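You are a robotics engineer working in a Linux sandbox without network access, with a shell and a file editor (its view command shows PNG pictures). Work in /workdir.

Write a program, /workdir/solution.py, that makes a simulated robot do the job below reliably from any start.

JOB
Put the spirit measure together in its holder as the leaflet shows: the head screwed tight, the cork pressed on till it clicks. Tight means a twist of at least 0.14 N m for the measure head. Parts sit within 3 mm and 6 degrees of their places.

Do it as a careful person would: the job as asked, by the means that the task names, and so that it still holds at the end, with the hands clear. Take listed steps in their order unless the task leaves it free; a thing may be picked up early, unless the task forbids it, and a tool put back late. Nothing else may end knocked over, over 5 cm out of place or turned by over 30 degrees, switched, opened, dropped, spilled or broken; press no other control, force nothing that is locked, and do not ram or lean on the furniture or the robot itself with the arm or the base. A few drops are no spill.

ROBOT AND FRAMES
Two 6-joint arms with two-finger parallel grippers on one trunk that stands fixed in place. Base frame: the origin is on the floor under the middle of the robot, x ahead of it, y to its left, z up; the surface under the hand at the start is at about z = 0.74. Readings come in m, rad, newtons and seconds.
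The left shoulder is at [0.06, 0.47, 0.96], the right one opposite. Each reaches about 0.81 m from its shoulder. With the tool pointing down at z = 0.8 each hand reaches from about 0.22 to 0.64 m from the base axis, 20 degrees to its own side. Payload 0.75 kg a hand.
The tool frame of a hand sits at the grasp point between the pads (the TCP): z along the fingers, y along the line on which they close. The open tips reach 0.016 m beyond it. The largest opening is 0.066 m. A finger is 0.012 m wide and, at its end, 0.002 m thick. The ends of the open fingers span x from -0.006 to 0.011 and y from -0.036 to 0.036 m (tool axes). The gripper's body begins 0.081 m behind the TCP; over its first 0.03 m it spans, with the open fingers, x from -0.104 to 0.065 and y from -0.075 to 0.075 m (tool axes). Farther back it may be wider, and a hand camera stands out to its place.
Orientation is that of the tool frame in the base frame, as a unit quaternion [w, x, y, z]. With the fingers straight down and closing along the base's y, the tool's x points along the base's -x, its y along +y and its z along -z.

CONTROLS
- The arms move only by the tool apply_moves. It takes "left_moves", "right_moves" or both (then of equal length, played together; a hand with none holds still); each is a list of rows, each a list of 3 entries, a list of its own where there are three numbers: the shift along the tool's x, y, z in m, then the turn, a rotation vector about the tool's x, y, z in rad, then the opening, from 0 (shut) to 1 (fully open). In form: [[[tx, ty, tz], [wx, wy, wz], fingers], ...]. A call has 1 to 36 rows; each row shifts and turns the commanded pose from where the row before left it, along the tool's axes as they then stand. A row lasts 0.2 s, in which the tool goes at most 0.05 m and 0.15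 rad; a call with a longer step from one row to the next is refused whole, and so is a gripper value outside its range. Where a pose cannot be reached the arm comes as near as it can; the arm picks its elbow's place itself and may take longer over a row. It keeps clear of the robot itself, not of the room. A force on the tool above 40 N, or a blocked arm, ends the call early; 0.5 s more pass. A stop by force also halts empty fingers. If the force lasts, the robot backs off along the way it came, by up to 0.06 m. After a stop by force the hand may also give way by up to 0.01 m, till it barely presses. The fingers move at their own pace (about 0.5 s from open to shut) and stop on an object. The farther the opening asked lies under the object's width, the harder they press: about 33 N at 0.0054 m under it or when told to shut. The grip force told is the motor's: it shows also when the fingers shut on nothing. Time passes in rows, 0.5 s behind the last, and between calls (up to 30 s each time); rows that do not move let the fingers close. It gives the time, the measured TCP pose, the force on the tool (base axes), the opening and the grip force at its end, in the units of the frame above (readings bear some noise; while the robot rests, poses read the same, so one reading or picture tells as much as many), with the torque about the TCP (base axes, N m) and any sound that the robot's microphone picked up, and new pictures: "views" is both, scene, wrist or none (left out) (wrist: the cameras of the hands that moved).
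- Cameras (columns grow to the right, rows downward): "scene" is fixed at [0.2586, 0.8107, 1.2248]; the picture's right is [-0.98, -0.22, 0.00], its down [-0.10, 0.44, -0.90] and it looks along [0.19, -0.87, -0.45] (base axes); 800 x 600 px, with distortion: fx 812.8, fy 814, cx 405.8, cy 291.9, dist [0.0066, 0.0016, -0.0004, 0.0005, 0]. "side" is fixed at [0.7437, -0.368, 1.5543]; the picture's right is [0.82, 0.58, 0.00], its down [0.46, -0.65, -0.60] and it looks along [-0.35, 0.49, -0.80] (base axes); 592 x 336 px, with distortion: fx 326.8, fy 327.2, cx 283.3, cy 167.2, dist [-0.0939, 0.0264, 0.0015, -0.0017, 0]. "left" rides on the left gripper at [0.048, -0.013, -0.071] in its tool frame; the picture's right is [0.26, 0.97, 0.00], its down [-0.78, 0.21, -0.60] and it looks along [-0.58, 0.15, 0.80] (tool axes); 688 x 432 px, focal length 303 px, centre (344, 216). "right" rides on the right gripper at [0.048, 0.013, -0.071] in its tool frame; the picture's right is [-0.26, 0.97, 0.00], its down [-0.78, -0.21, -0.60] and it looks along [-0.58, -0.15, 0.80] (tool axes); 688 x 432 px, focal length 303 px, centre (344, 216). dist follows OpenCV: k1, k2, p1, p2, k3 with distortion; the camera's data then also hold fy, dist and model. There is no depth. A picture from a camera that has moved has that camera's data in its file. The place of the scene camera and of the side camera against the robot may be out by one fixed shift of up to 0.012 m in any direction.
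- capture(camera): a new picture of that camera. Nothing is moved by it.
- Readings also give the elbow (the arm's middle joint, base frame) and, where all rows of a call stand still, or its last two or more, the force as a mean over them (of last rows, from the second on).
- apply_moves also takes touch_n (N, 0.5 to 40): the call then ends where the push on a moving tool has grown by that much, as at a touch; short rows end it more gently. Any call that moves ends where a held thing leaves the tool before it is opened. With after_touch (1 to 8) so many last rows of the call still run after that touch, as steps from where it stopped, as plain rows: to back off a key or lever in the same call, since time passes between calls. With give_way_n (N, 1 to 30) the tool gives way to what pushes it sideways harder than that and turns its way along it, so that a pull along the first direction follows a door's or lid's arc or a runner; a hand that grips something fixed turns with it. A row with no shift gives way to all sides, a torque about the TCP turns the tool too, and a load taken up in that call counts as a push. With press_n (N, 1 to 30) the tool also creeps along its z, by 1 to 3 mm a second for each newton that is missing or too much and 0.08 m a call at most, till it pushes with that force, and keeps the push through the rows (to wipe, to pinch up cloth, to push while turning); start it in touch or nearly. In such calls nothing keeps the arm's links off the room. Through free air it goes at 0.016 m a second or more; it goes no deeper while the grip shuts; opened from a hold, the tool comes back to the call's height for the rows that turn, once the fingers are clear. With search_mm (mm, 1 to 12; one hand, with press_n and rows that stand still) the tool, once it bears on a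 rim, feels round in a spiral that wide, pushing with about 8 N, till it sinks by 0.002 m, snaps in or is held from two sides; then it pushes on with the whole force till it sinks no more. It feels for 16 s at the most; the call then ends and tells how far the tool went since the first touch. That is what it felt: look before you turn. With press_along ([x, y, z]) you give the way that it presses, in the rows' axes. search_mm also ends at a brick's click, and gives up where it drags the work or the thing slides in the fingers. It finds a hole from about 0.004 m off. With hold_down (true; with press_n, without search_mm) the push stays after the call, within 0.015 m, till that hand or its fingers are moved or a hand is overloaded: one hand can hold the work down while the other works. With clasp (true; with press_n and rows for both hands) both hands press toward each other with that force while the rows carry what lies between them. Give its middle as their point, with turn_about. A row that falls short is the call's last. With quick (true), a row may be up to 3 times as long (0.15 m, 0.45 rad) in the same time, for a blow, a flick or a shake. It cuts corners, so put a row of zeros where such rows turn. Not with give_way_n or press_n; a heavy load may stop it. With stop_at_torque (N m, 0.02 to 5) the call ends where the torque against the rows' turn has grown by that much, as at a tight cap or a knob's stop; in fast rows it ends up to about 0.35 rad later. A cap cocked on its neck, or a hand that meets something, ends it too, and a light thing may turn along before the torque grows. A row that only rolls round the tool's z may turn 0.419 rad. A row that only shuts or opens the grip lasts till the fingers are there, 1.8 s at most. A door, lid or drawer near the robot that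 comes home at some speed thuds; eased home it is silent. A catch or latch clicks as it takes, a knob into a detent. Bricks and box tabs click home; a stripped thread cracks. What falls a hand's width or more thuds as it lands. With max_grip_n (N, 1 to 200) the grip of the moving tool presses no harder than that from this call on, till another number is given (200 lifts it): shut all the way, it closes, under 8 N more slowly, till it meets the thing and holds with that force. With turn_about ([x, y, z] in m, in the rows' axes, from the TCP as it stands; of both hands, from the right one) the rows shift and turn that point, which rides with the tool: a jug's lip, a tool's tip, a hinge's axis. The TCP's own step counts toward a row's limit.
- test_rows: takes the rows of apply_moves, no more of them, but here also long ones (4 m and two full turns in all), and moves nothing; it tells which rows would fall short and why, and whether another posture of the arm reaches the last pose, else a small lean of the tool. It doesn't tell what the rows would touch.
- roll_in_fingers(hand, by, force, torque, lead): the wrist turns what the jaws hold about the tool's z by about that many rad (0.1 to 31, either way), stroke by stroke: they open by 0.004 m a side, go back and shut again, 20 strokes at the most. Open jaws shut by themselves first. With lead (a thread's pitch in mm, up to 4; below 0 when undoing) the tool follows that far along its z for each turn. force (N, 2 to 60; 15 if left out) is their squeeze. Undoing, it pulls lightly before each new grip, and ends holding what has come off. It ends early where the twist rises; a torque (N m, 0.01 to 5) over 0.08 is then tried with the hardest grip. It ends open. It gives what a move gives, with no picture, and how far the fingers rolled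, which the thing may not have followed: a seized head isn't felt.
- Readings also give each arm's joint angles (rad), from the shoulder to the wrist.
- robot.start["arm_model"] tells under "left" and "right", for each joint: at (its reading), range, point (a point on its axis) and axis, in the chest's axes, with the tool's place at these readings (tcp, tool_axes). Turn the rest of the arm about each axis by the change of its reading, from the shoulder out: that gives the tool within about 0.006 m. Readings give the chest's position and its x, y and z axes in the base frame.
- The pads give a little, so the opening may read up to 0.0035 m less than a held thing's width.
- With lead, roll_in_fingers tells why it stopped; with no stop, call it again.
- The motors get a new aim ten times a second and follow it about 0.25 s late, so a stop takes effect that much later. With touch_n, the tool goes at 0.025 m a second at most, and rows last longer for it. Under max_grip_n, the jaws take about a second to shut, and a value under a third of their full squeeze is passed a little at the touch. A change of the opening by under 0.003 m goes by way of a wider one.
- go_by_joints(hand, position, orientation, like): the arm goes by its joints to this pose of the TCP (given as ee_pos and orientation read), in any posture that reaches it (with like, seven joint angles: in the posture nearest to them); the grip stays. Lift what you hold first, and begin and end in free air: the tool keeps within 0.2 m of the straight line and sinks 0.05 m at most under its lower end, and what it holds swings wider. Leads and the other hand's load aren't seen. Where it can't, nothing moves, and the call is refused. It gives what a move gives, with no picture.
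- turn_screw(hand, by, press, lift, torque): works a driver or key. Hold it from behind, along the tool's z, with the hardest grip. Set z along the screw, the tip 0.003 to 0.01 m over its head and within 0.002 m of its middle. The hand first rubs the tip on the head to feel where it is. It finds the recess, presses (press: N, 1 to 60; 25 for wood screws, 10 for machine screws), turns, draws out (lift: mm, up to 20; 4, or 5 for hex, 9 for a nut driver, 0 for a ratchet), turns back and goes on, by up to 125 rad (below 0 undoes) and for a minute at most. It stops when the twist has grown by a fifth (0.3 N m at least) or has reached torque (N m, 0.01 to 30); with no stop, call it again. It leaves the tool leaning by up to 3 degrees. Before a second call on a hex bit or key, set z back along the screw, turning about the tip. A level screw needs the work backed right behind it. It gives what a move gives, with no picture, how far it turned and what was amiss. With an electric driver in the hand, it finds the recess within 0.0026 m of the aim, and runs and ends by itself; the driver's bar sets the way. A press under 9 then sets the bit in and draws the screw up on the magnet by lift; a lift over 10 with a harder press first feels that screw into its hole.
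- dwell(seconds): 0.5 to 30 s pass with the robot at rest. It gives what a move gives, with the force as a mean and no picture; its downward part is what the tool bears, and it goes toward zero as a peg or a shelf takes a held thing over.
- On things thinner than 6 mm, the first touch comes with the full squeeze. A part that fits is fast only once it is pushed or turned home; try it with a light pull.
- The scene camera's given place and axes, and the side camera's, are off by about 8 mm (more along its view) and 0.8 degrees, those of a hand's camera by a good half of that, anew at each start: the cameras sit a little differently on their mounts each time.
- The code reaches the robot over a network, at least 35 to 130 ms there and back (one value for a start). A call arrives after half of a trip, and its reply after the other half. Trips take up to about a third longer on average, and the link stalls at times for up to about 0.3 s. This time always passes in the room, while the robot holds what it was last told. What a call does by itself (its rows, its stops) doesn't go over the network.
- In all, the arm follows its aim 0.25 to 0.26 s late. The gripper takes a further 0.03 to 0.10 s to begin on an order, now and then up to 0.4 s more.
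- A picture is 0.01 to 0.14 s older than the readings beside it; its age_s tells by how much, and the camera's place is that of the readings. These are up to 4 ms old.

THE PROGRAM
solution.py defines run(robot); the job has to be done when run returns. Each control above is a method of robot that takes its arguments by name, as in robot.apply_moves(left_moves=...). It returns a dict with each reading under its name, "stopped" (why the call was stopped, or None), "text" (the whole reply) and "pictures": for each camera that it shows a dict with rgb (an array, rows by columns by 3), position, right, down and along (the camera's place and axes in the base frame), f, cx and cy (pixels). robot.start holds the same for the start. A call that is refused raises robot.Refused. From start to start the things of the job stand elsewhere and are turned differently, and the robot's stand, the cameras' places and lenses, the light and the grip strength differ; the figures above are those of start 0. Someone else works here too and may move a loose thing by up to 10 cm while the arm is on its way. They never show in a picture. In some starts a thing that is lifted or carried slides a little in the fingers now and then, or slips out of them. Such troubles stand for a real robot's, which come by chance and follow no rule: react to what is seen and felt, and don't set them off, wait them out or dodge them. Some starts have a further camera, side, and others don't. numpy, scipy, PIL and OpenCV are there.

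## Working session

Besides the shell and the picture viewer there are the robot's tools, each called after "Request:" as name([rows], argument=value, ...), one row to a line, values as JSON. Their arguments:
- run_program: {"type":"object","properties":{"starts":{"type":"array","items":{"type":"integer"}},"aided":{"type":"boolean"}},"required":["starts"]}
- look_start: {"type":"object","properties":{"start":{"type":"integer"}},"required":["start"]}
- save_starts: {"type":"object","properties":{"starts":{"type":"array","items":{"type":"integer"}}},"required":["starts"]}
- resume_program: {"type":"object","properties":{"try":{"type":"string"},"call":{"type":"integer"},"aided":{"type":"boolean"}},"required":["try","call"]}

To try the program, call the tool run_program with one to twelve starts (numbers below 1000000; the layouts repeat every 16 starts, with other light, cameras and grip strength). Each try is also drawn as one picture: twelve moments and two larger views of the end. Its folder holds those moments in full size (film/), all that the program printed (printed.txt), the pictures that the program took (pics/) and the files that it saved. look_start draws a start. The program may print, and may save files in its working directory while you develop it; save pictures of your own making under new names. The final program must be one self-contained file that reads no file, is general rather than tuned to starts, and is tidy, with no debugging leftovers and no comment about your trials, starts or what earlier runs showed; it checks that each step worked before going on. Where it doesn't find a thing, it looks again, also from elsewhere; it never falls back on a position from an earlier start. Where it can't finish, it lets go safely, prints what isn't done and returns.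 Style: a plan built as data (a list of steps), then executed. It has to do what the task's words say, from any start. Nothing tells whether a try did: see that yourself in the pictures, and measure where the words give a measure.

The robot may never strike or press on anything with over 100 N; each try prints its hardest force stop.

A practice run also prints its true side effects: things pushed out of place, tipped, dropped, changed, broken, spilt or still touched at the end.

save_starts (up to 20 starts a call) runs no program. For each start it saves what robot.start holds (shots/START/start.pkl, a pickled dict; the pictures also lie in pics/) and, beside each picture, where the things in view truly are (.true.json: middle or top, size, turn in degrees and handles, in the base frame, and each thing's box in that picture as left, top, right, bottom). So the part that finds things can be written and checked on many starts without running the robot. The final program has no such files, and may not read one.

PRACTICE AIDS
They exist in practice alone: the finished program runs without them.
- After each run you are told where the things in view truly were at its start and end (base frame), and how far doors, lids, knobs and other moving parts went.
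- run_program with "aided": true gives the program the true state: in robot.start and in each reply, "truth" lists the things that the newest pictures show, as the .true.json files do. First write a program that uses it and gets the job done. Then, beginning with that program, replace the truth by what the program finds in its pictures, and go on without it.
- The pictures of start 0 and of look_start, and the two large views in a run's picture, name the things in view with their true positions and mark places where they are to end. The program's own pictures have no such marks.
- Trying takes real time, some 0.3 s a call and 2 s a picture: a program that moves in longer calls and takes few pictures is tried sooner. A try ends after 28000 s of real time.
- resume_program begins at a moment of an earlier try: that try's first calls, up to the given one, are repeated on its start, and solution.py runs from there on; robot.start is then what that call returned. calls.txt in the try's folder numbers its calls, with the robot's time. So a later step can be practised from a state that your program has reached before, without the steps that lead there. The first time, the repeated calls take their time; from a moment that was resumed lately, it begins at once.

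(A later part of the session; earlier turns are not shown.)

View /workdir/pics/a.png

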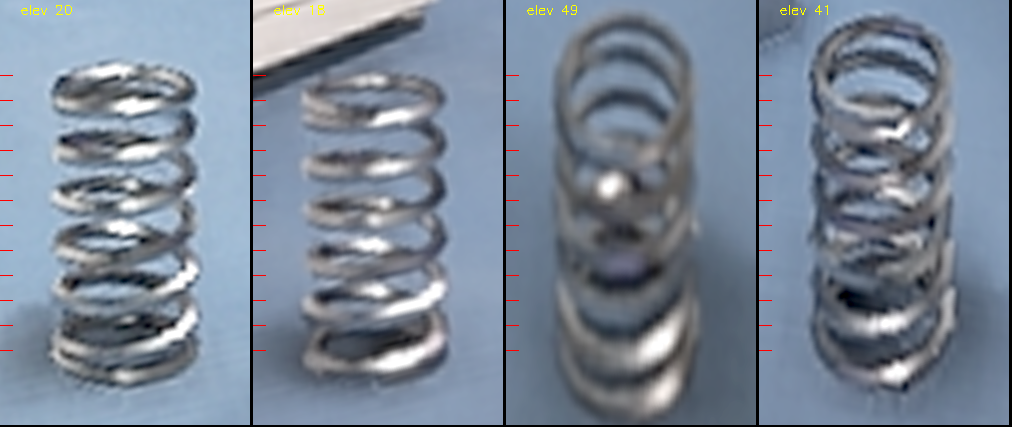

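```bash
cd /workdir; wc -l src/*.py dev/*.py; cat build.py; cat src/00_head.py src/10_geometry.py src/20_arm.py
```

```text
    32 src/00_head.py
    83 src/10_geometry.py
   168 src/20_arm.py
   240 src/30_vision.py
   115 src/40_shapes.py
   136 src/50_cell.py
   143 src/60_find.py
   152 src/70_calibrate.py
    89 src/75_survey.py
    98 src/80_plan.py
   136 src/82_watch.py
    97 src/85_actions.py
    10 src/95_job.py
    41 dev/arm0.py
    71 dev/ba.py
    45 dev/ba2.py
    34 dev/base.py
    43 dev/dv.py
    62 dev/exp1.py
    15 dev/fing1.py
    33 dev/fing2.py
    19 dev/fric.py
    26 dev/grip1.py
    26 dev/hold1.py
    15 dev/hold2.py
    22 dev/hooks.py
    27 dev/ident.py
    23 dev/j1.py
    43 dev/j2.py
     9 dev/j3.py
    14 dev/j4.py
     7 dev/j5.py
    14 dev/j6.py
    18 dev/j7.py
    49 dev/k1.py
    14 dev/k2.py
    14 dev/k3.py
     7 dev/k4.py
    14 dev/k5.py
     6 dev/kf.py
    34 dev/kin.py
    32 dev/kinfit.py
    21 dev/kinfit2.py
  1527 dev/lib.py
    20 dev/mock.py
    16 dev/mont.py
    27 dev/parts1.py
    29 dev/parts2.py
    12 dev/plat.py
    12 dev/plot.py
    54 dev/rec.py
    24 dev/rect.py
    30 dev/regauge.py
    35 dev/snap.py
    15 dev/snaps.py
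    15 dev/t1.py
    12 dev/t2.py
    20 dev/t3.py
    17 dev/t4.py
    16 dev/t5.py
    23 dev/t6.py
    10 dev/t7.py
    13 dev/t8.py
    30 dev/t9.py
    23 dev/tail1.py
    14 dev/tail2.py
    19 dev/tail3.py
    28 dev/tail4.py
    59 dev/tail5.py
    15 dev/v1.py
    11 dev/v2.py
   112 dev/vis0.py
    26 dev/vote.py
  4561 total
import glob,sys,re
parts=[open(f).read().strip('\n') for f in sorted(glob.glob('/workdir/src/*.py'))]
text='\n\n\n'.join(parts)+'\n'
hooks='''

def log(*a): pass
def keep(*a,**k): pass
'''
open('/workdir/dev/lib.py','w').write(text+hooks)
if len(sys.argv)>1:
    if sys.argv[1]!='final': text+='\n\n'+open('/workdir/dev/hooks.py').read()+'\n\n'+open(sys.argv[1]).read()
    else: text=''.join(l for l in text.splitlines(True) if not l.rstrip().endswith('#D'))
    open('/workdir/solution.py','w').write(text)
print(len(text.split('\n')),'lines')
"""Assemble the spirit measure in its holder.

The arms first calibrate themselves on the holder, which is screwed to the table.
Every part is found, gripped, lined up and checked by fitting its outline to pictures.
Lengths are in metres, except in the tables of shapes, which are in millimetres.
"""
import copy
import functools
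from dataclasses import dataclass

import cv2
import numpy as np
from scipy.optimize import least_squares
from scipy.spatial import cKDTree

MM = 1e-3
TABLE = 0.74
SIDES = ("left", "right")
UP = np.array([0.0, 0.0, 1.0])
TCP = np.zeros(3)


class Trouble(Exception):
    """A step did not work out."""


class Lost(Trouble):
    """A part is not where it should be; `near` is where it was last."""

    def __init__(self, name, near):
        super().__init__(f"the {name} is not where it should be")
        self.name, self.near = name, near
# ---------------------------------------------------------------- geometry

def pose(rotation=None, position=(0, 0, 0)):
    out = np.eye(4)
    out[:3, 3] = position
    if rotation is not None:
        out[:3, :3] = rotation
    return out


def shifted(frame, by):
    return pose(frame[:3, :3], frame[:3, 3] + by)


def inverse(frame):
    return pose(frame[:3, :3].T, -frame[:3, :3].T @ frame[:3, 3])


def apply(frame, points):
    return points @ frame[:3, :3].T + frame[:3, 3]


def rotation(vector):
    return cv2.Rodrigues(np.array(vector, float))[0]


def rotation_vector(matrix):
    axis = np.array([matrix[2, 1] - matrix[1, 2], matrix[0, 2] - matrix[2, 0], matrix[1, 0] - matrix[0, 1]]) / 2
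    sine, cosine = norm(axis), (np.trace(matrix) - 1) / 2
    if sine < 1e-6:
        return axis if cosine > 0 else cv2.Rodrigues(matrix)[0].ravel()
    return axis * np.arctan2(sine, cosine) / sine


def twist(x):
    """The pose given by a shift x[:3] and a rotation vector x[3:6]."""
    return pose(rotation(x[3:6]), x[:3])


def between(a, b, share):
    turn = rotation(share * rotation_vector(a[:3, :3].T @ b[:3, :3]))
    return pose(a[:3, :3] @ turn, a[:3, 3] + share * (b[:3, 3] - a[:3, 3]))


def apart(a, b):
    """The distance and the angle between two poses."""
    return norm(a[:3, 3] - b[:3, 3]), norm(rotation_vector(a[:3, :3].T @ b[:3, :3]))


def about_y(angle):
    c, s = np.cos(angle), np.sin(angle)
    return np.array([[c, 0, s], [0, 1, 0], [-s, 0, c]])


def about_z(angle):
    c, s = np.cos(angle), np.sin(angle)
    return np.array([[c, -s, 0], [s, c, 0], [0, 0, 1]])


def pointing(heading, tilt):
    """The tool's orientation with level jaws, tilted from straight down toward a heading."""
    return about_z(heading) @ about_y(np.pi - tilt)


def norm(vector):
    return float(np.linalg.norm(vector))


def unit(vectors):
    return vectors / (np.linalg.norm(vectors, axis=-1, keepdims=True) + 1e-12)


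def wrap(angle, period=2 * np.pi):
    return (angle + period / 2) % period - period / 2


def bearing(vector):
    return float(np.arctan2(vector[1], vector[0]))


def slopes_of(function, x):
    value = function(x)
    return np.array([function(x + 1e-6 * axis) - value for axis in np.eye(len(x))]).T / 1e-6
# ---------------------------------------------------------------- the arms

UPPER_ARM = np.array([0.05955, 0.0, 0.3])
FOREARM = 0.3
HAND = 0.1997
OPENING = 0.066
LOWEST = np.array([-2.0, -1.2, 0.62, -2.3, 0.3, -2.8])
HIGHEST = np.array([2.0, 1.14, 2.7, 2.3, 2.05, 2.8])
BACKLASH = np.array([2.5, 17.0, 6.5, 2.5, 4.0, 2.5]) * 1e-3
DROOP = np.array([0.0, -16.0, -4.0, 0.0, -4.0, 0.0]) * 1e-3


def links(q):
    """The elbow, the wrist and the tool's pose, from the shoulder, at the joint angles q."""
    upper = about_z(q[0]) @ about_y(q[1])
    fore = upper @ about_y(q[2])
    hand = fore @ about_z(q[3]) @ about_y(q[4]) @ about_z(q[5])
    elbow = upper @ UPPER_ARM
    wrist = elbow + fore[:, 2] * FOREARM
    return elbow, wrist, pose(hand, wrist + hand[:, 2] * HAND)


def forward(q):
    return links(q)[2]


def backward(tool):
    """The joint angles for a tool pose given from the shoulder; out of reach the elbow is straight."""
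    wrist = tool[:3, 3] - tool[:3, 2] * HAND
    upper, crook = norm(UPPER_ARM), np.arctan2(UPPER_ARM[0], UPPER_ARM[2])
    bend = np.arccos(np.clip((wrist @ wrist - upper ** 2 - FOREARM ** 2) / (2 * upper * FOREARM), -1, 1))
    lean = np.arctan2(norm(wrist[:2]), wrist[2]) - np.arctan2(FOREARM * np.sin(bend), upper + FOREARM * np.cos(bend))
    hand = (about_z(bearing(wrist)) @ about_y(lean + bend)).T @ tool[:3, :3]
    return np.array([bearing(wrist), lean - crook, bend + crook, bearing(hand[:, 2]),
                     np.arccos(np.clip(hand[2, 2], -1, 1)), np.arctan2(hand[2, 1], -hand[2, 0])])


def leeway(q):
    """How far, in radians, the joints are inside their comfortable range."""
    return float(min((q - LOWEST).min(), (HIGHEST - q).min()))


class Arm:
    """One arm: where its hand truly is, and moves that make up for the friction in its joints.

    `errors` holds the joints' offsets, the misplacement of the arm's foot and that of its camera.
    `load` names the part in the hand, and `held` is its pose in the tool's frame.
    """

    def __init__(self, robot, side):
        self.robot, self.side = robot, side
        self.shoulder = np.add(robot.start["chest position"], robot.start["arm_model"][side]["point"][1])
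        self.errors = np.zeros(18)
        self.partner = self.view = self.load = self.load_width = self.held = None
        self.read(robot.start)
        self.aim = forward(self.q + DROOP)
        self.jaws = min(self.width, OPENING)
        self.mount = inverse(shifted(self.reading, self.shoulder)) @ camera_pose(robot.start["pictures"][side])

    def read(self, reply):
        self.reply = reply
        angles = np.delete(reply[self.side + "_joint angles"], 2) * ([-1, 1, 1, -1, 1, -1] if self.side == "left" else 1)
        self.reading = pose(forward(angles)[:3, :3], reply[self.side + "_ee_pos"] - self.shoulder)
        self.q = backward(self.reading)
        self.width = reply[self.side + "_grip_width"]

    def tool_at(self, q, errors=None):
        errors = self.errors if errors is None else errors
        return shifted(twist(errors[6:12]) @ forward(q + errors[:6]), self.shoulder)

    def camera_in_tool(self, errors=None):
        return self.mount @ twist((self.errors if errors is None else errors)[12:])

    def camera_at(self, q, errors=None):
        return self.tool_at(q, errors) @ self.camera_in_tool(errors)

    def joints_for(self, tool):
        return backward(inverse(twist(self.errors[6:12])) @ shifted(tool, -self.shoulder)) - self.errors[:6]

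    @property
    def tool(self):
        return self.tool_at(self.q)

    @property
    def lead(self):
        """How far each joint's command is ahead of it; the joint sticks until that exceeds its backlash."""
        return backward(self.aim) - DROOP - self.q

    def send(self, aims, jaws=None, free=True, **options):
        """Play commanded poses. In free air, what the joints then did tells where the command truly is."""
        self.jaws = self.jaws if jaws is None else float(np.clip(jaws, 0, OPENING))
        rows, before = [], self.q
        for aim in aims:
            start = self.aim
            distance, angle = apart(start, aim)
            count = int(max(distance / 0.045, angle / 0.14)) + 1
            for k in range(1, count + 1):
                goal = aim if k == count else between(start, aim, k / count)
                step = inverse(self.aim) @ goal
                step = np.round(np.r_[step[:3, 3], rotation_vector(step[:3, :3])], 4)
                rows.append([step[:3].tolist(), step[3:].tolist(), self.jaws / OPENING])
                self.aim = self.aim @ twist(step)
        for k in range(0, len(rows), 36):
            self.read(self.robot.apply_moves(**{self.side + "_moves": rows[k:k + 36]}, **options))
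            self.partner.read(self.reply)
            stopped = self.reply["stopped"] or "out of reach" in self.reply["text"]
            if stopped:
                log("STOP", self.side, self.reply["stopped"], [l for l in self.reply["text"].split("\n") if "reach" in l])  #D
                self.aim = forward(self.q + DROOP)
            if self.load:
                self.check_load(stopped)
            if stopped:
                return False
        if free:
            lead, moved = self.lead, self.q - before
            trust = np.clip(moved * np.sign(lead) / 0.02, 0, 1)
            lead = np.clip(lead + trust * (np.sign(lead) * BACKLASH - lead), -BACKLASH, BACKLASH)
            self.aim = forward(self.q + DROOP + lead)
        return True

    def check_load(self, wait):
        if wait:
            self.read(self.robot.dwell(seconds=1.0))
        if self.width < self.load_width - 0.004:
            name, self.load = self.load, None
            raise Lost(name, self.tool[:3, 3])

    def follow(self, path, **options):
        """Go through joint angles, leading each joint by its friction."""
        aims, q, lead = [], self.q, self.lead
        for goal in path:
            lead = np.where(np.abs(goal - q) > 5e-4, np.sign(goal - q) * BACKLASH, lead)
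            aims.append(forward(goal + DROOP + lead))
            q = goal
        return self.send(aims + aims[-1:], **options)

    def slide(self, goal, point, step=0.006, **options):
        """Take a point of the tool straight to a goal. The command only shifts, as that moves the hand most evenly."""
        start, aim, q, aims = apply(self.tool, point), self.aim, self.q, []
        offset = q + np.clip(self.lead, -BACKLASH, BACKLASH) - backward(aim)
        count = int(norm(goal - start) / step) + 1
        for k in range(count):
            for _ in range(40):
                command = backward(aim) + offset
                rest = np.clip(q, command - BACKLASH, command + BACKLASH)
                miss = start + (goal - start) * (k + 1) / count - apply(self.tool_at(rest), point)
                if norm(miss) < 0.1 * MM:
                    break
                aim = shifted(aim, 0.8 * miss)
            aims.append(aim)
            q = rest
        return self.send(aims, **options)

    def creep(self, goal, point, way, within):
        """Bring a point of the tool to a goal in free air, along a way in ever shorter steps, correcting across it."""
        for attempt in range(14):
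            here = apply(self.tool, point)
            gap = (goal - here) @ way
            across = goal - here - way * gap
            log("  creep", round(gap * 1e3, 1), np.round(across * 1e3, 1))  #D
            if abs(gap) < 1.5 * MM and norm(across) < within * (1 + attempt / 14):
                return True
            if not self.slide(here + 0.75 * across + way * gap * (0.6 if gap > 0.006 else 0.4), point):
                break
        return False

    def grip(self, jaws, force=200):
        self.send([self.aim] * 3, jaws=jaws, free=False, max_grip_n=force)
```

```bash
cd /workdir; cat src/30_vision.py src/40_shapes.py
```

```text
# ---------------------------------------------------------------- pictures and outlines

def camera_pose(shot):
    left, _, right = np.linalg.svd(np.array([shot["right"], shot["down"], shot["along"]]).T)
    return pose(left @ right, shot["position"])


def sample(image, pixels, outside=0.0):
    """The image's values at an array of (column, row) places."""
    count = pixels.size // 2
    places = np.zeros((count // 256 + 1, 256, 2), np.float32)
    places.reshape(-1, 2)[:count] = np.clip(pixels.reshape(-1, 2), -99, 9999)
    values = cv2.remap(image, places, None, cv2.INTER_LINEAR, borderValue=(outside,) * 4)
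    return values.reshape((-1,) + image.shape[2:])[:count].reshape(pixels.shape[:-1] + image.shape[2:])


def lattice(*axes):
    return np.stack(np.meshgrid(*axes, indexing="ij"), -1).reshape(-1, len(axes)).astype(float)


def span(reach, step):
    return np.arange(-round(reach / step), round(reach / step) + 1) * step


class Picture:
    """A picture, its camera's pose, and how near the robot itself comes at each pixel."""

    def __init__(self, shot):
        self.focal = np.float32([shot["f"], shot.get("fy", shot["f"])])
        self.centre = np.float32([shot["cx"], shot["cy"]]) - 0.5
        rgb = np.ascontiguousarray(shot["rgb"])
        if "dist" in shot:
            lens = np.vstack([np.c_[np.diag(self.focal), self.centre], UP])
            rgb = cv2.undistort(rgb, lens, np.array(shot["dist"], float))
        self.image = cv2.GaussianBlur(rgb.astype(np.float32), (0, 0), 0.7)
        self.pose = camera_pose(shot)
        self.cover = np.full(rgb.shape[:2], 9.0, np.float32)
        self.arm, self.postures, self.maps = None, {}, {}

    def pixels(self, seen):
        """Pixels of points given in the camera's frame."""
        return seen[..., :2] / np.maximum(seen[..., 2:], 0.005) * self.focal + self.centre

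    def shows(self, seen):
        return (seen[..., 2] > 0.02) & (sample(self.cover, self.pixels(seen), -999.0) > seen[..., 2])

    def update(self):
        """Set the camera's pose, and what the robot hides, by the arms' present calibration."""
        if self.arm:
            self.pose = self.arm.camera_at(self.q)
        self.cover[:], self.maps = 9.0, {}
        for arm, (q, jaws) in self.postures.items():
            self.hide_behind(apply(arm.tool_at(q), hand_hulls(arm.side, jaws)))
            if arm is not self.arm:
                self.hide_behind(limb_hulls(arm, q))
        return self

    @property
    def q(self):
        return self.postures[self.arm][0]

    def masked(self, hulls=(), robot=True):
        """The same picture with more of it hidden, or with the robot in plain view."""
        other = copy.copy(self)
        other.cover, other.maps = np.where(robot, self.cover, np.float32(9)), {}
        other.hide_behind(hulls)
        return other

    def hide_behind(self, hulls):
        for hull in hulls:
            seen = apply(inverse(self.pose), hull)
            if seen[:, 2].min() > 0.004:
                mask = np.zeros(self.cover.shape, np.uint8)
                corners = cv2.convexHull(np.clip(self.pixels(seen), -5000, 5000).astype(np.int32))
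                cv2.fillConvexPoly(mask, corners, 1)
                cv2.polylines(mask, [corners], True, 1, 5)
                np.minimum(self.cover, seen[:, 2].min(), out=self.cover, where=mask > 0)

    def directions(self, blur):
        """At each pixel, the direction of the edges nearby as a doubled angle, and whether the robot leaves it free."""
        if blur not in self.maps:
            gx, gy = (cv2.Sobel(self.image, -1, *order, scale=1 / 8) for order in ((1, 0), (0, 1)))
            doubled = np.dstack([(gx * gx - gy * gy).sum(2), 2 * (gx * gy).sum(2)])
            strength, free = np.hypot(doubled[..., :1], doubled[..., 1:]), self.cover[..., None] > 8
            spread = cv2.GaussianBlur(free * np.dstack([doubled, strength]) / (strength + 40), (0, 0), blur)
            self.maps = {blur: free * np.dstack([spread[..., :2] / (spread[..., 2:] + 0.25), free])}
        return self.maps[blur]

    def edges(self, pixels, normals, reach):
        """How far along its normal each pixel is from the likeliest edge, and how clear that edge is."""
        along = span(reach + 2, 0.5)
        sideways = normals[:, ::-1] * [1, -1]
        strips = sample(self.image, pixels[:, None, None] + along[:, None, None] * normals[:, None, None]
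                        + np.array([-1.5, 0, 1.5])[:, None] * sideways[:, None, None])
        across = np.linalg.norm((strips[:, 3:] - strips[:, :-3]).mean(2), axis=2) / 1.5
        skew = np.linalg.norm(strips[:, 2:-2, 2] - strips[:, 2:-2, 0], axis=2) / 3
        middle, places = across[:, 1:-1], along[2:-3] + 0.25
        peak = (middle >= across[:, :-2]) & (middle > across[:, 2:]) & (middle > 2 * skew[:, 1:])
        clarity = peak * middle ** 2 / (middle ** 2 + 16)
        best, rows = (clarity * np.exp(-0.5 * (places / (0.6 * reach)) ** 2)).argmax(1), np.arange(len(pixels))
        a, b, c = (across[rows, best + k] for k in range(3))
        return places[best] + np.clip(0.25 * (a - c) / np.minimum(a - 2 * b + c, -1e-6), -0.5, 0.5), clarity[rows, best]


class Shape:
    """A thing's form in its own frame, given in millimetres.

    profile: (radius, height) round a turned part; rings (radius, height), sides (radius, height,
    radius, height) and lines: the edges that show; faces: parallelograms that hide;
    solids: (half length, half width, bottom, top) of boxes, or (radius, bottom, top) of cylinders.
    """

    def __init__(self, profile=(), rings=(), sides=(), lines=(), faces=(), solids=()):
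        profile = np.reshape(profile, (-1, 2)) * MM
        self.cones = np.c_[profile[:-1], profile[1:]]
        self.rings = np.reshape(rings, (-1, 2)) * MM
        self.sides = np.reshape(sides, (-1, 4)) * MM
        self.lines = np.reshape(lines, (-1, 2, 3)) * MM
        faces = np.reshape(faces, (-1, 3, 3)) * MM
        u, v = faces[:, 1] - faces[:, 0], faces[:, 2] - faces[:, 0]
        self.corners, self.flatten = faces[:, 0], np.linalg.inv(np.stack([u, v, np.cross(u, v)], 1))
        self.solids = [np.multiply(solid, MM) for solid in solids]

    def outline(self, eye, spacing):
        """Points and directions along all edges, hidden or not, for an eye in the thing's frame."""
        lines, facing, points, directions = list(self.lines), bearing(eye), [], []
        for r0, z0, r1, z1 in self.sides:
            cosine = (r0 + (r1 - r0) * (eye[2] - z0) / (z1 - z0)) / (norm(eye[:2]) + 1e-9)
            for sign in (-1, 1) if abs(cosine) < 1 else ():
                lines.append(np.array([[r0, 0, z0], [r1, 0, z1]]) @ about_z(facing + sign * np.arccos(cosine)).T)
        for a, b in lines:
            count = max(1, round(norm(b - a) / spacing))
            points.append(a + np.outer((np.arange(count) + 0.5) / count, b - a))
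            directions.append(np.tile(unit(b - a), (count, 1)))
        for radius, z in self.rings:
            angles = facing + np.linspace(0, 2 * np.pi, max(8, int(2 * np.pi * radius / spacing)), endpoint=False)
            points.append(np.c_[radius * np.cos(angles), radius * np.sin(angles), np.full(len(angles), z)])
            directions.append(np.c_[-np.sin(angles), np.cos(angles), 0 * angles])
        return np.vstack(points), np.vstack(directions)

    def hides(self, points, eye):
        """Which points the thing hides from the eye."""
        rays, hidden = eye - points, np.zeros(len(points), bool)
        least = 0.6 * MM / np.linalg.norm(rays, axis=1)
        with np.errstate(all="ignore"):
            r0, z0, r1, z1 = self.cones.T[..., None]
            z1 = z1 + 2e-5 * (z1 == z0)
            slope = (r1 - r0) / (z1 - z0)
            radius = r0 + slope * (points[:, 2] - z0)
            a = (rays[:, :2] ** 2).sum(1) - (slope * rays[:, 2]) ** 2
            b = (points[:, :2] * rays[:, :2]).sum(1) - radius * slope * rays[:, 2]
            root = np.sqrt(b * b - a * ((points[:, :2] ** 2).sum(1) - radius ** 2))
            for t in ((-b - root) / a, (root - b) / a):
                share = (points[:, 2] + t * rays[:, 2] - z0) / (z1 - z0)
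                hidden |= ((t > least) & (t < 1) & (share > 0) & (share < 1)).any(0)
            start, way = (points - self.corners[:, None]) @ self.flatten, rays @ self.flatten
            t = -start[..., 2] / way[..., 2]
            hit = start[..., :2] + t[..., None] * way[..., :2]
            return hidden | ((t > least) & (t < 1) & (np.abs(hit - 0.5) < 0.5).all(2)).any(0)

    def distance(self, points):
        """How far points in the thing's frame are from it."""
        nearest = np.full(len(points), 9.0)
        for *half, bottom, top in self.solids:
            level = np.abs(points[:, :2]) if len(half) == 2 else np.hypot(points[:, :1], points[:, 1:2])
            out = np.c_[level - half, np.maximum(bottom - points[:, 2], points[:, 2] - top)]
            nearest = np.minimum(nearest, np.linalg.norm(np.maximum(out, 0), axis=1) + np.minimum(out.max(1), 0))
        return nearest

    def clouds(self):
        """Points round each of the solids."""
        clouds = []
        for *half, bottom, top in self.solids:
            level = (lattice([-1, 1], np.linspace(-1, 1, 7)) * half if len(half) == 2 else
                     np.array([about_z(angle)[:2, 0] for angle in np.arange(12) * np.pi / 6]) * half)
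            clouds.append(np.vstack([np.c_[level, np.full(len(level), z)] for z in np.linspace(bottom, top, 3)]))
        return clouds


class Sight:
    """A shape as one picture should show it; `frame` and the frames of `others` are in the camera's."""

    def __init__(self, picture, shape, frame, others=()):
        self.picture, self.shape, self.frame, self.others = picture, shape, frame, others

    def trace(self, spacing=4, everywhere=False):
        """Find the visible points of the outline, their pixels and their normals."""
        eye = inverse(self.frame)[:3, 3]
        points, directions = self.shape.outline(eye, spacing * norm(eye) / self.picture.focal[0])
        seen = apply(self.frame, points)
        keep = (everywhere | self.picture.shows(seen)) & ~self.shape.hides(points, eye)
        for shape, frame in self.others:
            keep[keep] = ~shape.hides(apply(inverse(frame), seen[keep]), inverse(frame)[:3, 3])
        self.points, self.seen = points[keep], seen[keep]
        self.pixels = self.picture.pixels(self.seen)
        ahead = self.picture.pixels(apply(self.frame, self.points + 1e-4 * directions[keep]))
        self.normals = unit(ahead - self.pixels)[:, ::-1] * [-1, 1]
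        return self

    def match(self, shifts, blur):
        """For many shifts in the camera's frame: the outline's summed agreement with the edges, and its points in view."""
        x, y = self.normals.T
        weights = np.zeros((len(x), 3, 2), np.float32)
        weights[:, 0, 0], weights[:, 1, 0], weights[:, 2, 1] = x * x - y * y, 2 * x * y, 1
        seen, maps, sums = self.seen.astype(np.float32), self.picture.directions(blur), []
        for batch in np.array_split(shifts.astype(np.float32), len(shifts) * len(seen) // 100000 + 1):
            values = sample(maps, self.picture.pixels(batch[:, None] + seen))
            sums.append(values.reshape(len(batch), -1) @ weights.reshape(-1, 2))
        return np.vstack(sums).T


def fit(sights, sigma, reaches, start=None):
    """Find the x, near zero within sigma, for which the outlines sights(x) lie on the pictures' edges.

    Gives x, its information matrix, and for each sight the points on an edge and the points in view.
    """
    prior = np.diag(1 / np.square(sigma))
    x = np.zeros(len(prior)) if start is None else np.array(start, float)
    for reach in reaches:
        nudged, rows = [sights(x + 1e-6 * axis) for axis in np.eye(len(x))], []
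        for k, sight in enumerate(sights(x)):
            picture = sight.trace().picture
            moves = np.array([picture.pixels(apply(other[k].frame, sight.points)) for other in nudged]) - sight.pixels
            rows.append(((moves * sight.normals).sum(2).T / 1e-6, *picture.edges(sight.pixels, sight.normals, reach)))
        slopes, offsets, clarity = (np.concatenate(column) for column in zip(*rows))
        step, scale = np.zeros(len(x)), max(0.5, reach / 4)
        for _ in range(4):
            weights = clarity / (scale ** 2 + (offsets - slopes @ step) ** 2) / 4
            information = slopes.T @ (slopes * weights[:, None]) + prior
            step = np.linalg.solve(information, slopes.T @ (weights * offsets) - prior @ x)
        x = x + step
    tally = np.array([((clear * (np.abs(off - slope @ step) < 0.9)).sum(), len(off)) for slope, off, clear in rows])
    return x, information, tally


def share(tally):
    """The part of an outline that lies on edges; few points in view count for little."""
    hits, points = np.reshape(tally, (-1, 2)).sum(0)
    return hits / (points + 8)
# ---------------------------------------------------------------- what things look like

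def rectangle(a, b, z):
    corners = [(-a, -b, z), (a, -b, z), (a, b, z), (-a, b, z)]
    return list(zip(corners, corners[1:] + corners[:1]))


def block_lines(a, b, bottom, top):
    return rectangle(a, b, bottom) + rectangle(a, b, top) + [(p, p[:2] + (top,)) for p, _ in rectangle(a, b, bottom)]


def walls(a, b, bottom, top):
    return [(p, q, p[:2] + (top,)) for p, q in rectangle(a, b, bottom)]


def lid(a, b, z):
    return [((-a, -b, z), (a, -b, z), (-a, b, z))]


def finger_edges(sign):
    lines = [((7.5, 0, 17.1), (-0.5, 0, 17.1)), ((-2.1, 0.1, 15.1), (-26, 6.8, -50)), ((8.6, 2.6, 16), (14.3, 15, -12.5))]
    return Shape(lines=np.multiply(lines, [1, sign, 1]))


FINGER_EDGES = {sign: finger_edges(sign) for sign in (-1, 1)}
FINGER_SECTIONS = [(17, -1.5, 8.5, 0, 2.2), (2, -7, 11.5, 1.5, 8.7), (-14, -13, 15, 3, 15.7), (-30, -19, 19, 4.5, 23),
                   (-41, -23, 27, 5.5, 29), (-54, -28, 29, 7, 33), (-70, -32, 22, 9, 35)]
HAND_BOXES = [((-33, 23), (-75, 75), (-101, -69)), ((-108, -30), (-23, 23), (-142, -102)),
              ((-36, 30), (-28, 28), (-215, -101))]

SHAPES = {
    "holder": Shape(
        lines=rectangle(28.7, 53.7, 7.6) + block_lines(14.5, 37.5, 8, 20) + rectangle(9.5, 32.5, 18) + rectangle(9.5, 32.5, 8),
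        faces=lid(28.7, 53.7, 7.6) + walls(14.5, 37.5, 8, 20) + walls(11.5, 34.5, 8, 20) + walls(9.5, 32.5, 8, 18),
        solids=[(29, 54, 0, 9), (14.5, 37.5, 0, 20)]),
    "board": Shape(
        lines=rectangle(99.7, 34.7, 7.7), faces=lid(99.7, 34.7, 7.7), solids=[(100, 35, 0, 8), (72, 8, 0, 21)]),
    "leaflet": Shape(
        lines=[((0, -210, 0), (0, 210, 0)), ((193, -210, 265), (193, 210, 265)),
               ((0, -210, 0), (193, -210, 265)), ((0, 210, 0), (193, 210, 265))],
        faces=[((0, -210, 0), (0, 210, 0), (193, -210, 265))]),
    "body": Shape(
        profile=[(5.8, 10), (5.8, 24), (24, 40), (24, 56), (21.7, 56), (21.7, 46), (9, 46), (9, 94), (7, 94), (7, 46)],
        rings=[(24, 40), (24, 56), (21.7, 56), (9, 94), (7, 94)], sides=[(24, 40, 24, 56), (9, 56, 9, 94)],
        lines=block_lines(9, 32, 0, 10), faces=lid(9, 32, 10) + walls(9, 32, 0, 10),
        solids=[(9, 32, 0, 10), (24, 26, 56), (9, 0, 94)]),
    "spring": Shape(
        rings=[(5.6, 0.3), (5.6, 21.7)], sides=[(5.5, 0, 5.5, 22)], solids=[(5.8, 0, 22)]),
    "plunger": Shape(
        profile=[(0, 0), (2.6, 0), (2.6, 12), (5.8, 14), (5.8, 46), (0, 46)],
        rings=[(2.6, 0), (5.8, 14), (5.6, 45.7)], sides=[(2.6, 0, 2.6, 12), (5.8, 14, 5.8, 45.5)],
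        solids=[(2.6, 0, 13), (5.8, 13, 46)]),
    "seal": Shape(
        profile=[(9.8, 0), (21, 0), (21, 5), (9.8, 5), (9.8, 0)],
        rings=[(21, 0), (21, 5), (9.8, 5)], sides=[(21, 0, 21, 5)], solids=[(21, 0, 5)]),
    "chamber": Shape(
        rings=[(21, 0), (21, 36), (18, 36)], sides=[(21, 0, 21, 36)], solids=[(21, 0, 36)]),
    "head": Shape(
        profile=[(0, 0), (24.4, 0), (25.3, 6), (25.3, 22), (25, 25), (23, 27), (6.8, 27), (6.8, 50), (5.6, 51), (0, 51)],
        rings=[(24.4, 0), (25, 25), (23, 27), (6.8, 50)], sides=[(25.3, 6, 25.3, 22), (6.8, 27, 6.8, 50)],
        solids=[(25.5, 0, 27), (7, 0, 51)]),
    "cork": Shape(
        profile=[(7.2, 0), (12.5, 0), (12.5, 9), (10, 24), (7.2, 24), (7.2, 0)],
        rings=[(12.5, 0), (10, 24), (7.2, 24)], sides=[(12.5, 0, 12.5, 9), (12.5, 9, 10, 24)], solids=[(12.5, 0, 24)]),
}

# Where a thing's colour shows (radius, height), its brightness, warmth and greenness as logarithms, and their spread.
TINTS = {
    "board": ((26, 8), (5.35, 0.07, 0), (0.4, 0.2, 0.1)),
    "spring": ((2, 11), (4.5, -0.05, 0), (0.6, 0.18, 0.1)),
    "plunger": ((2, 30), (4.2, 0.65, 0.27), (0.8, 0.35, 0.12)),
    "seal": ((15.5, 4), (4.4, 1.2, -0.48), (0.7, 0.4, 0.2)),
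    "chamber": ((10, 18), (4.65, -0.25, 0), (0.7, 0.35, 0.15)),
    "head": ((14, 14), (3.4, 0, -0.03), (0.6, 0.25, 0.15)),
    "cork": ((8, 9), (4.4, 0.6, 0.05), (0.6, 0.25, 0.1)),
}
RADIUS = {"body": 0.02, "spring": 0.006, "plunger": 0.006, "seal": 0.021, "chamber": 0.021, "head": 0.025, "cork": 0.012}
HEIGHT = {name: max(solid[-1] for solid in SHAPES[name].solids) for name in RADIUS}
PEG_SPACING, PEG_HEIGHT = 0.061, 0.018


def hand_hulls(side, jaws):
    """The hand as convex pieces, each given by eight corners in the tool's frame."""
    rims = [lattice(section[1:3], np.add(section[3:], jaws / MM / 2), section[:1]) for section in FINGER_SECTIONS]
    fingers = [np.vstack(pair) * [1, sign, 1] for sign in (-1, 1) for pair in zip(rims, rims[1:])]
    camera = ((38, 66), (-29, -1) if side == "left" else (1, 29), (-98, -67))
    boxes = [np.vstack([lattice(x, y, [end]) for end in z]) for x, y, z in HAND_BOXES + [camera]]
    return np.array(fingers + boxes) * MM


def fill(hull, spacing):
    """Points on the surface of a convex piece."""
    cube = hull.reshape(2, 2, 2, 3)
    lengths = [np.linalg.norm(np.diff(cube, axis=k), axis=-1).max() for k in range(3)]
    steps = lattice(*[np.linspace(0, 1, int(length / spacing) + 2) for length in lengths])
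    steps = steps[(steps % 1 == 0).any(1)]
    a, b, c = np.stack([1 - steps, steps], -1).transpose(1, 0, 2)
    return np.einsum("ni,nj,nk,ijkd->nd", a, b, c, cube)


@functools.lru_cache(maxsize=None)
def hand_cloud(side, jaws_mm):
    hulls = hand_hulls(side, jaws_mm * MM)
    return np.vstack([fill(hull, 0.024 if hull[:, 2].max() < -0.1 else 0.013) for hull in hulls])


def limb_hulls(arm, q):
    """The upper arm and the forearm as convex pieces in the room."""
    elbow, wrist, _ = links(q + arm.errors[:6])
    sideways, hulls = about_z(q[0] + arm.errors[0])[:, 1], []
    for a, b in ((0 * elbow, elbow), (elbow, wrist)):
        rim = lattice([-0.035, 0.035], [-0.04, 0.04]) @ np.array([np.cross(sideways, unit(b - a)), sideways])
        ends = [rim + a + (b - a) * k / 6 for k in range(7)]
        hulls += [np.vstack(pair) for pair in zip(ends, ends[1:])]
    return apply(shifted(twist(arm.errors[6:12]), arm.shoulder), np.array(hulls))
```

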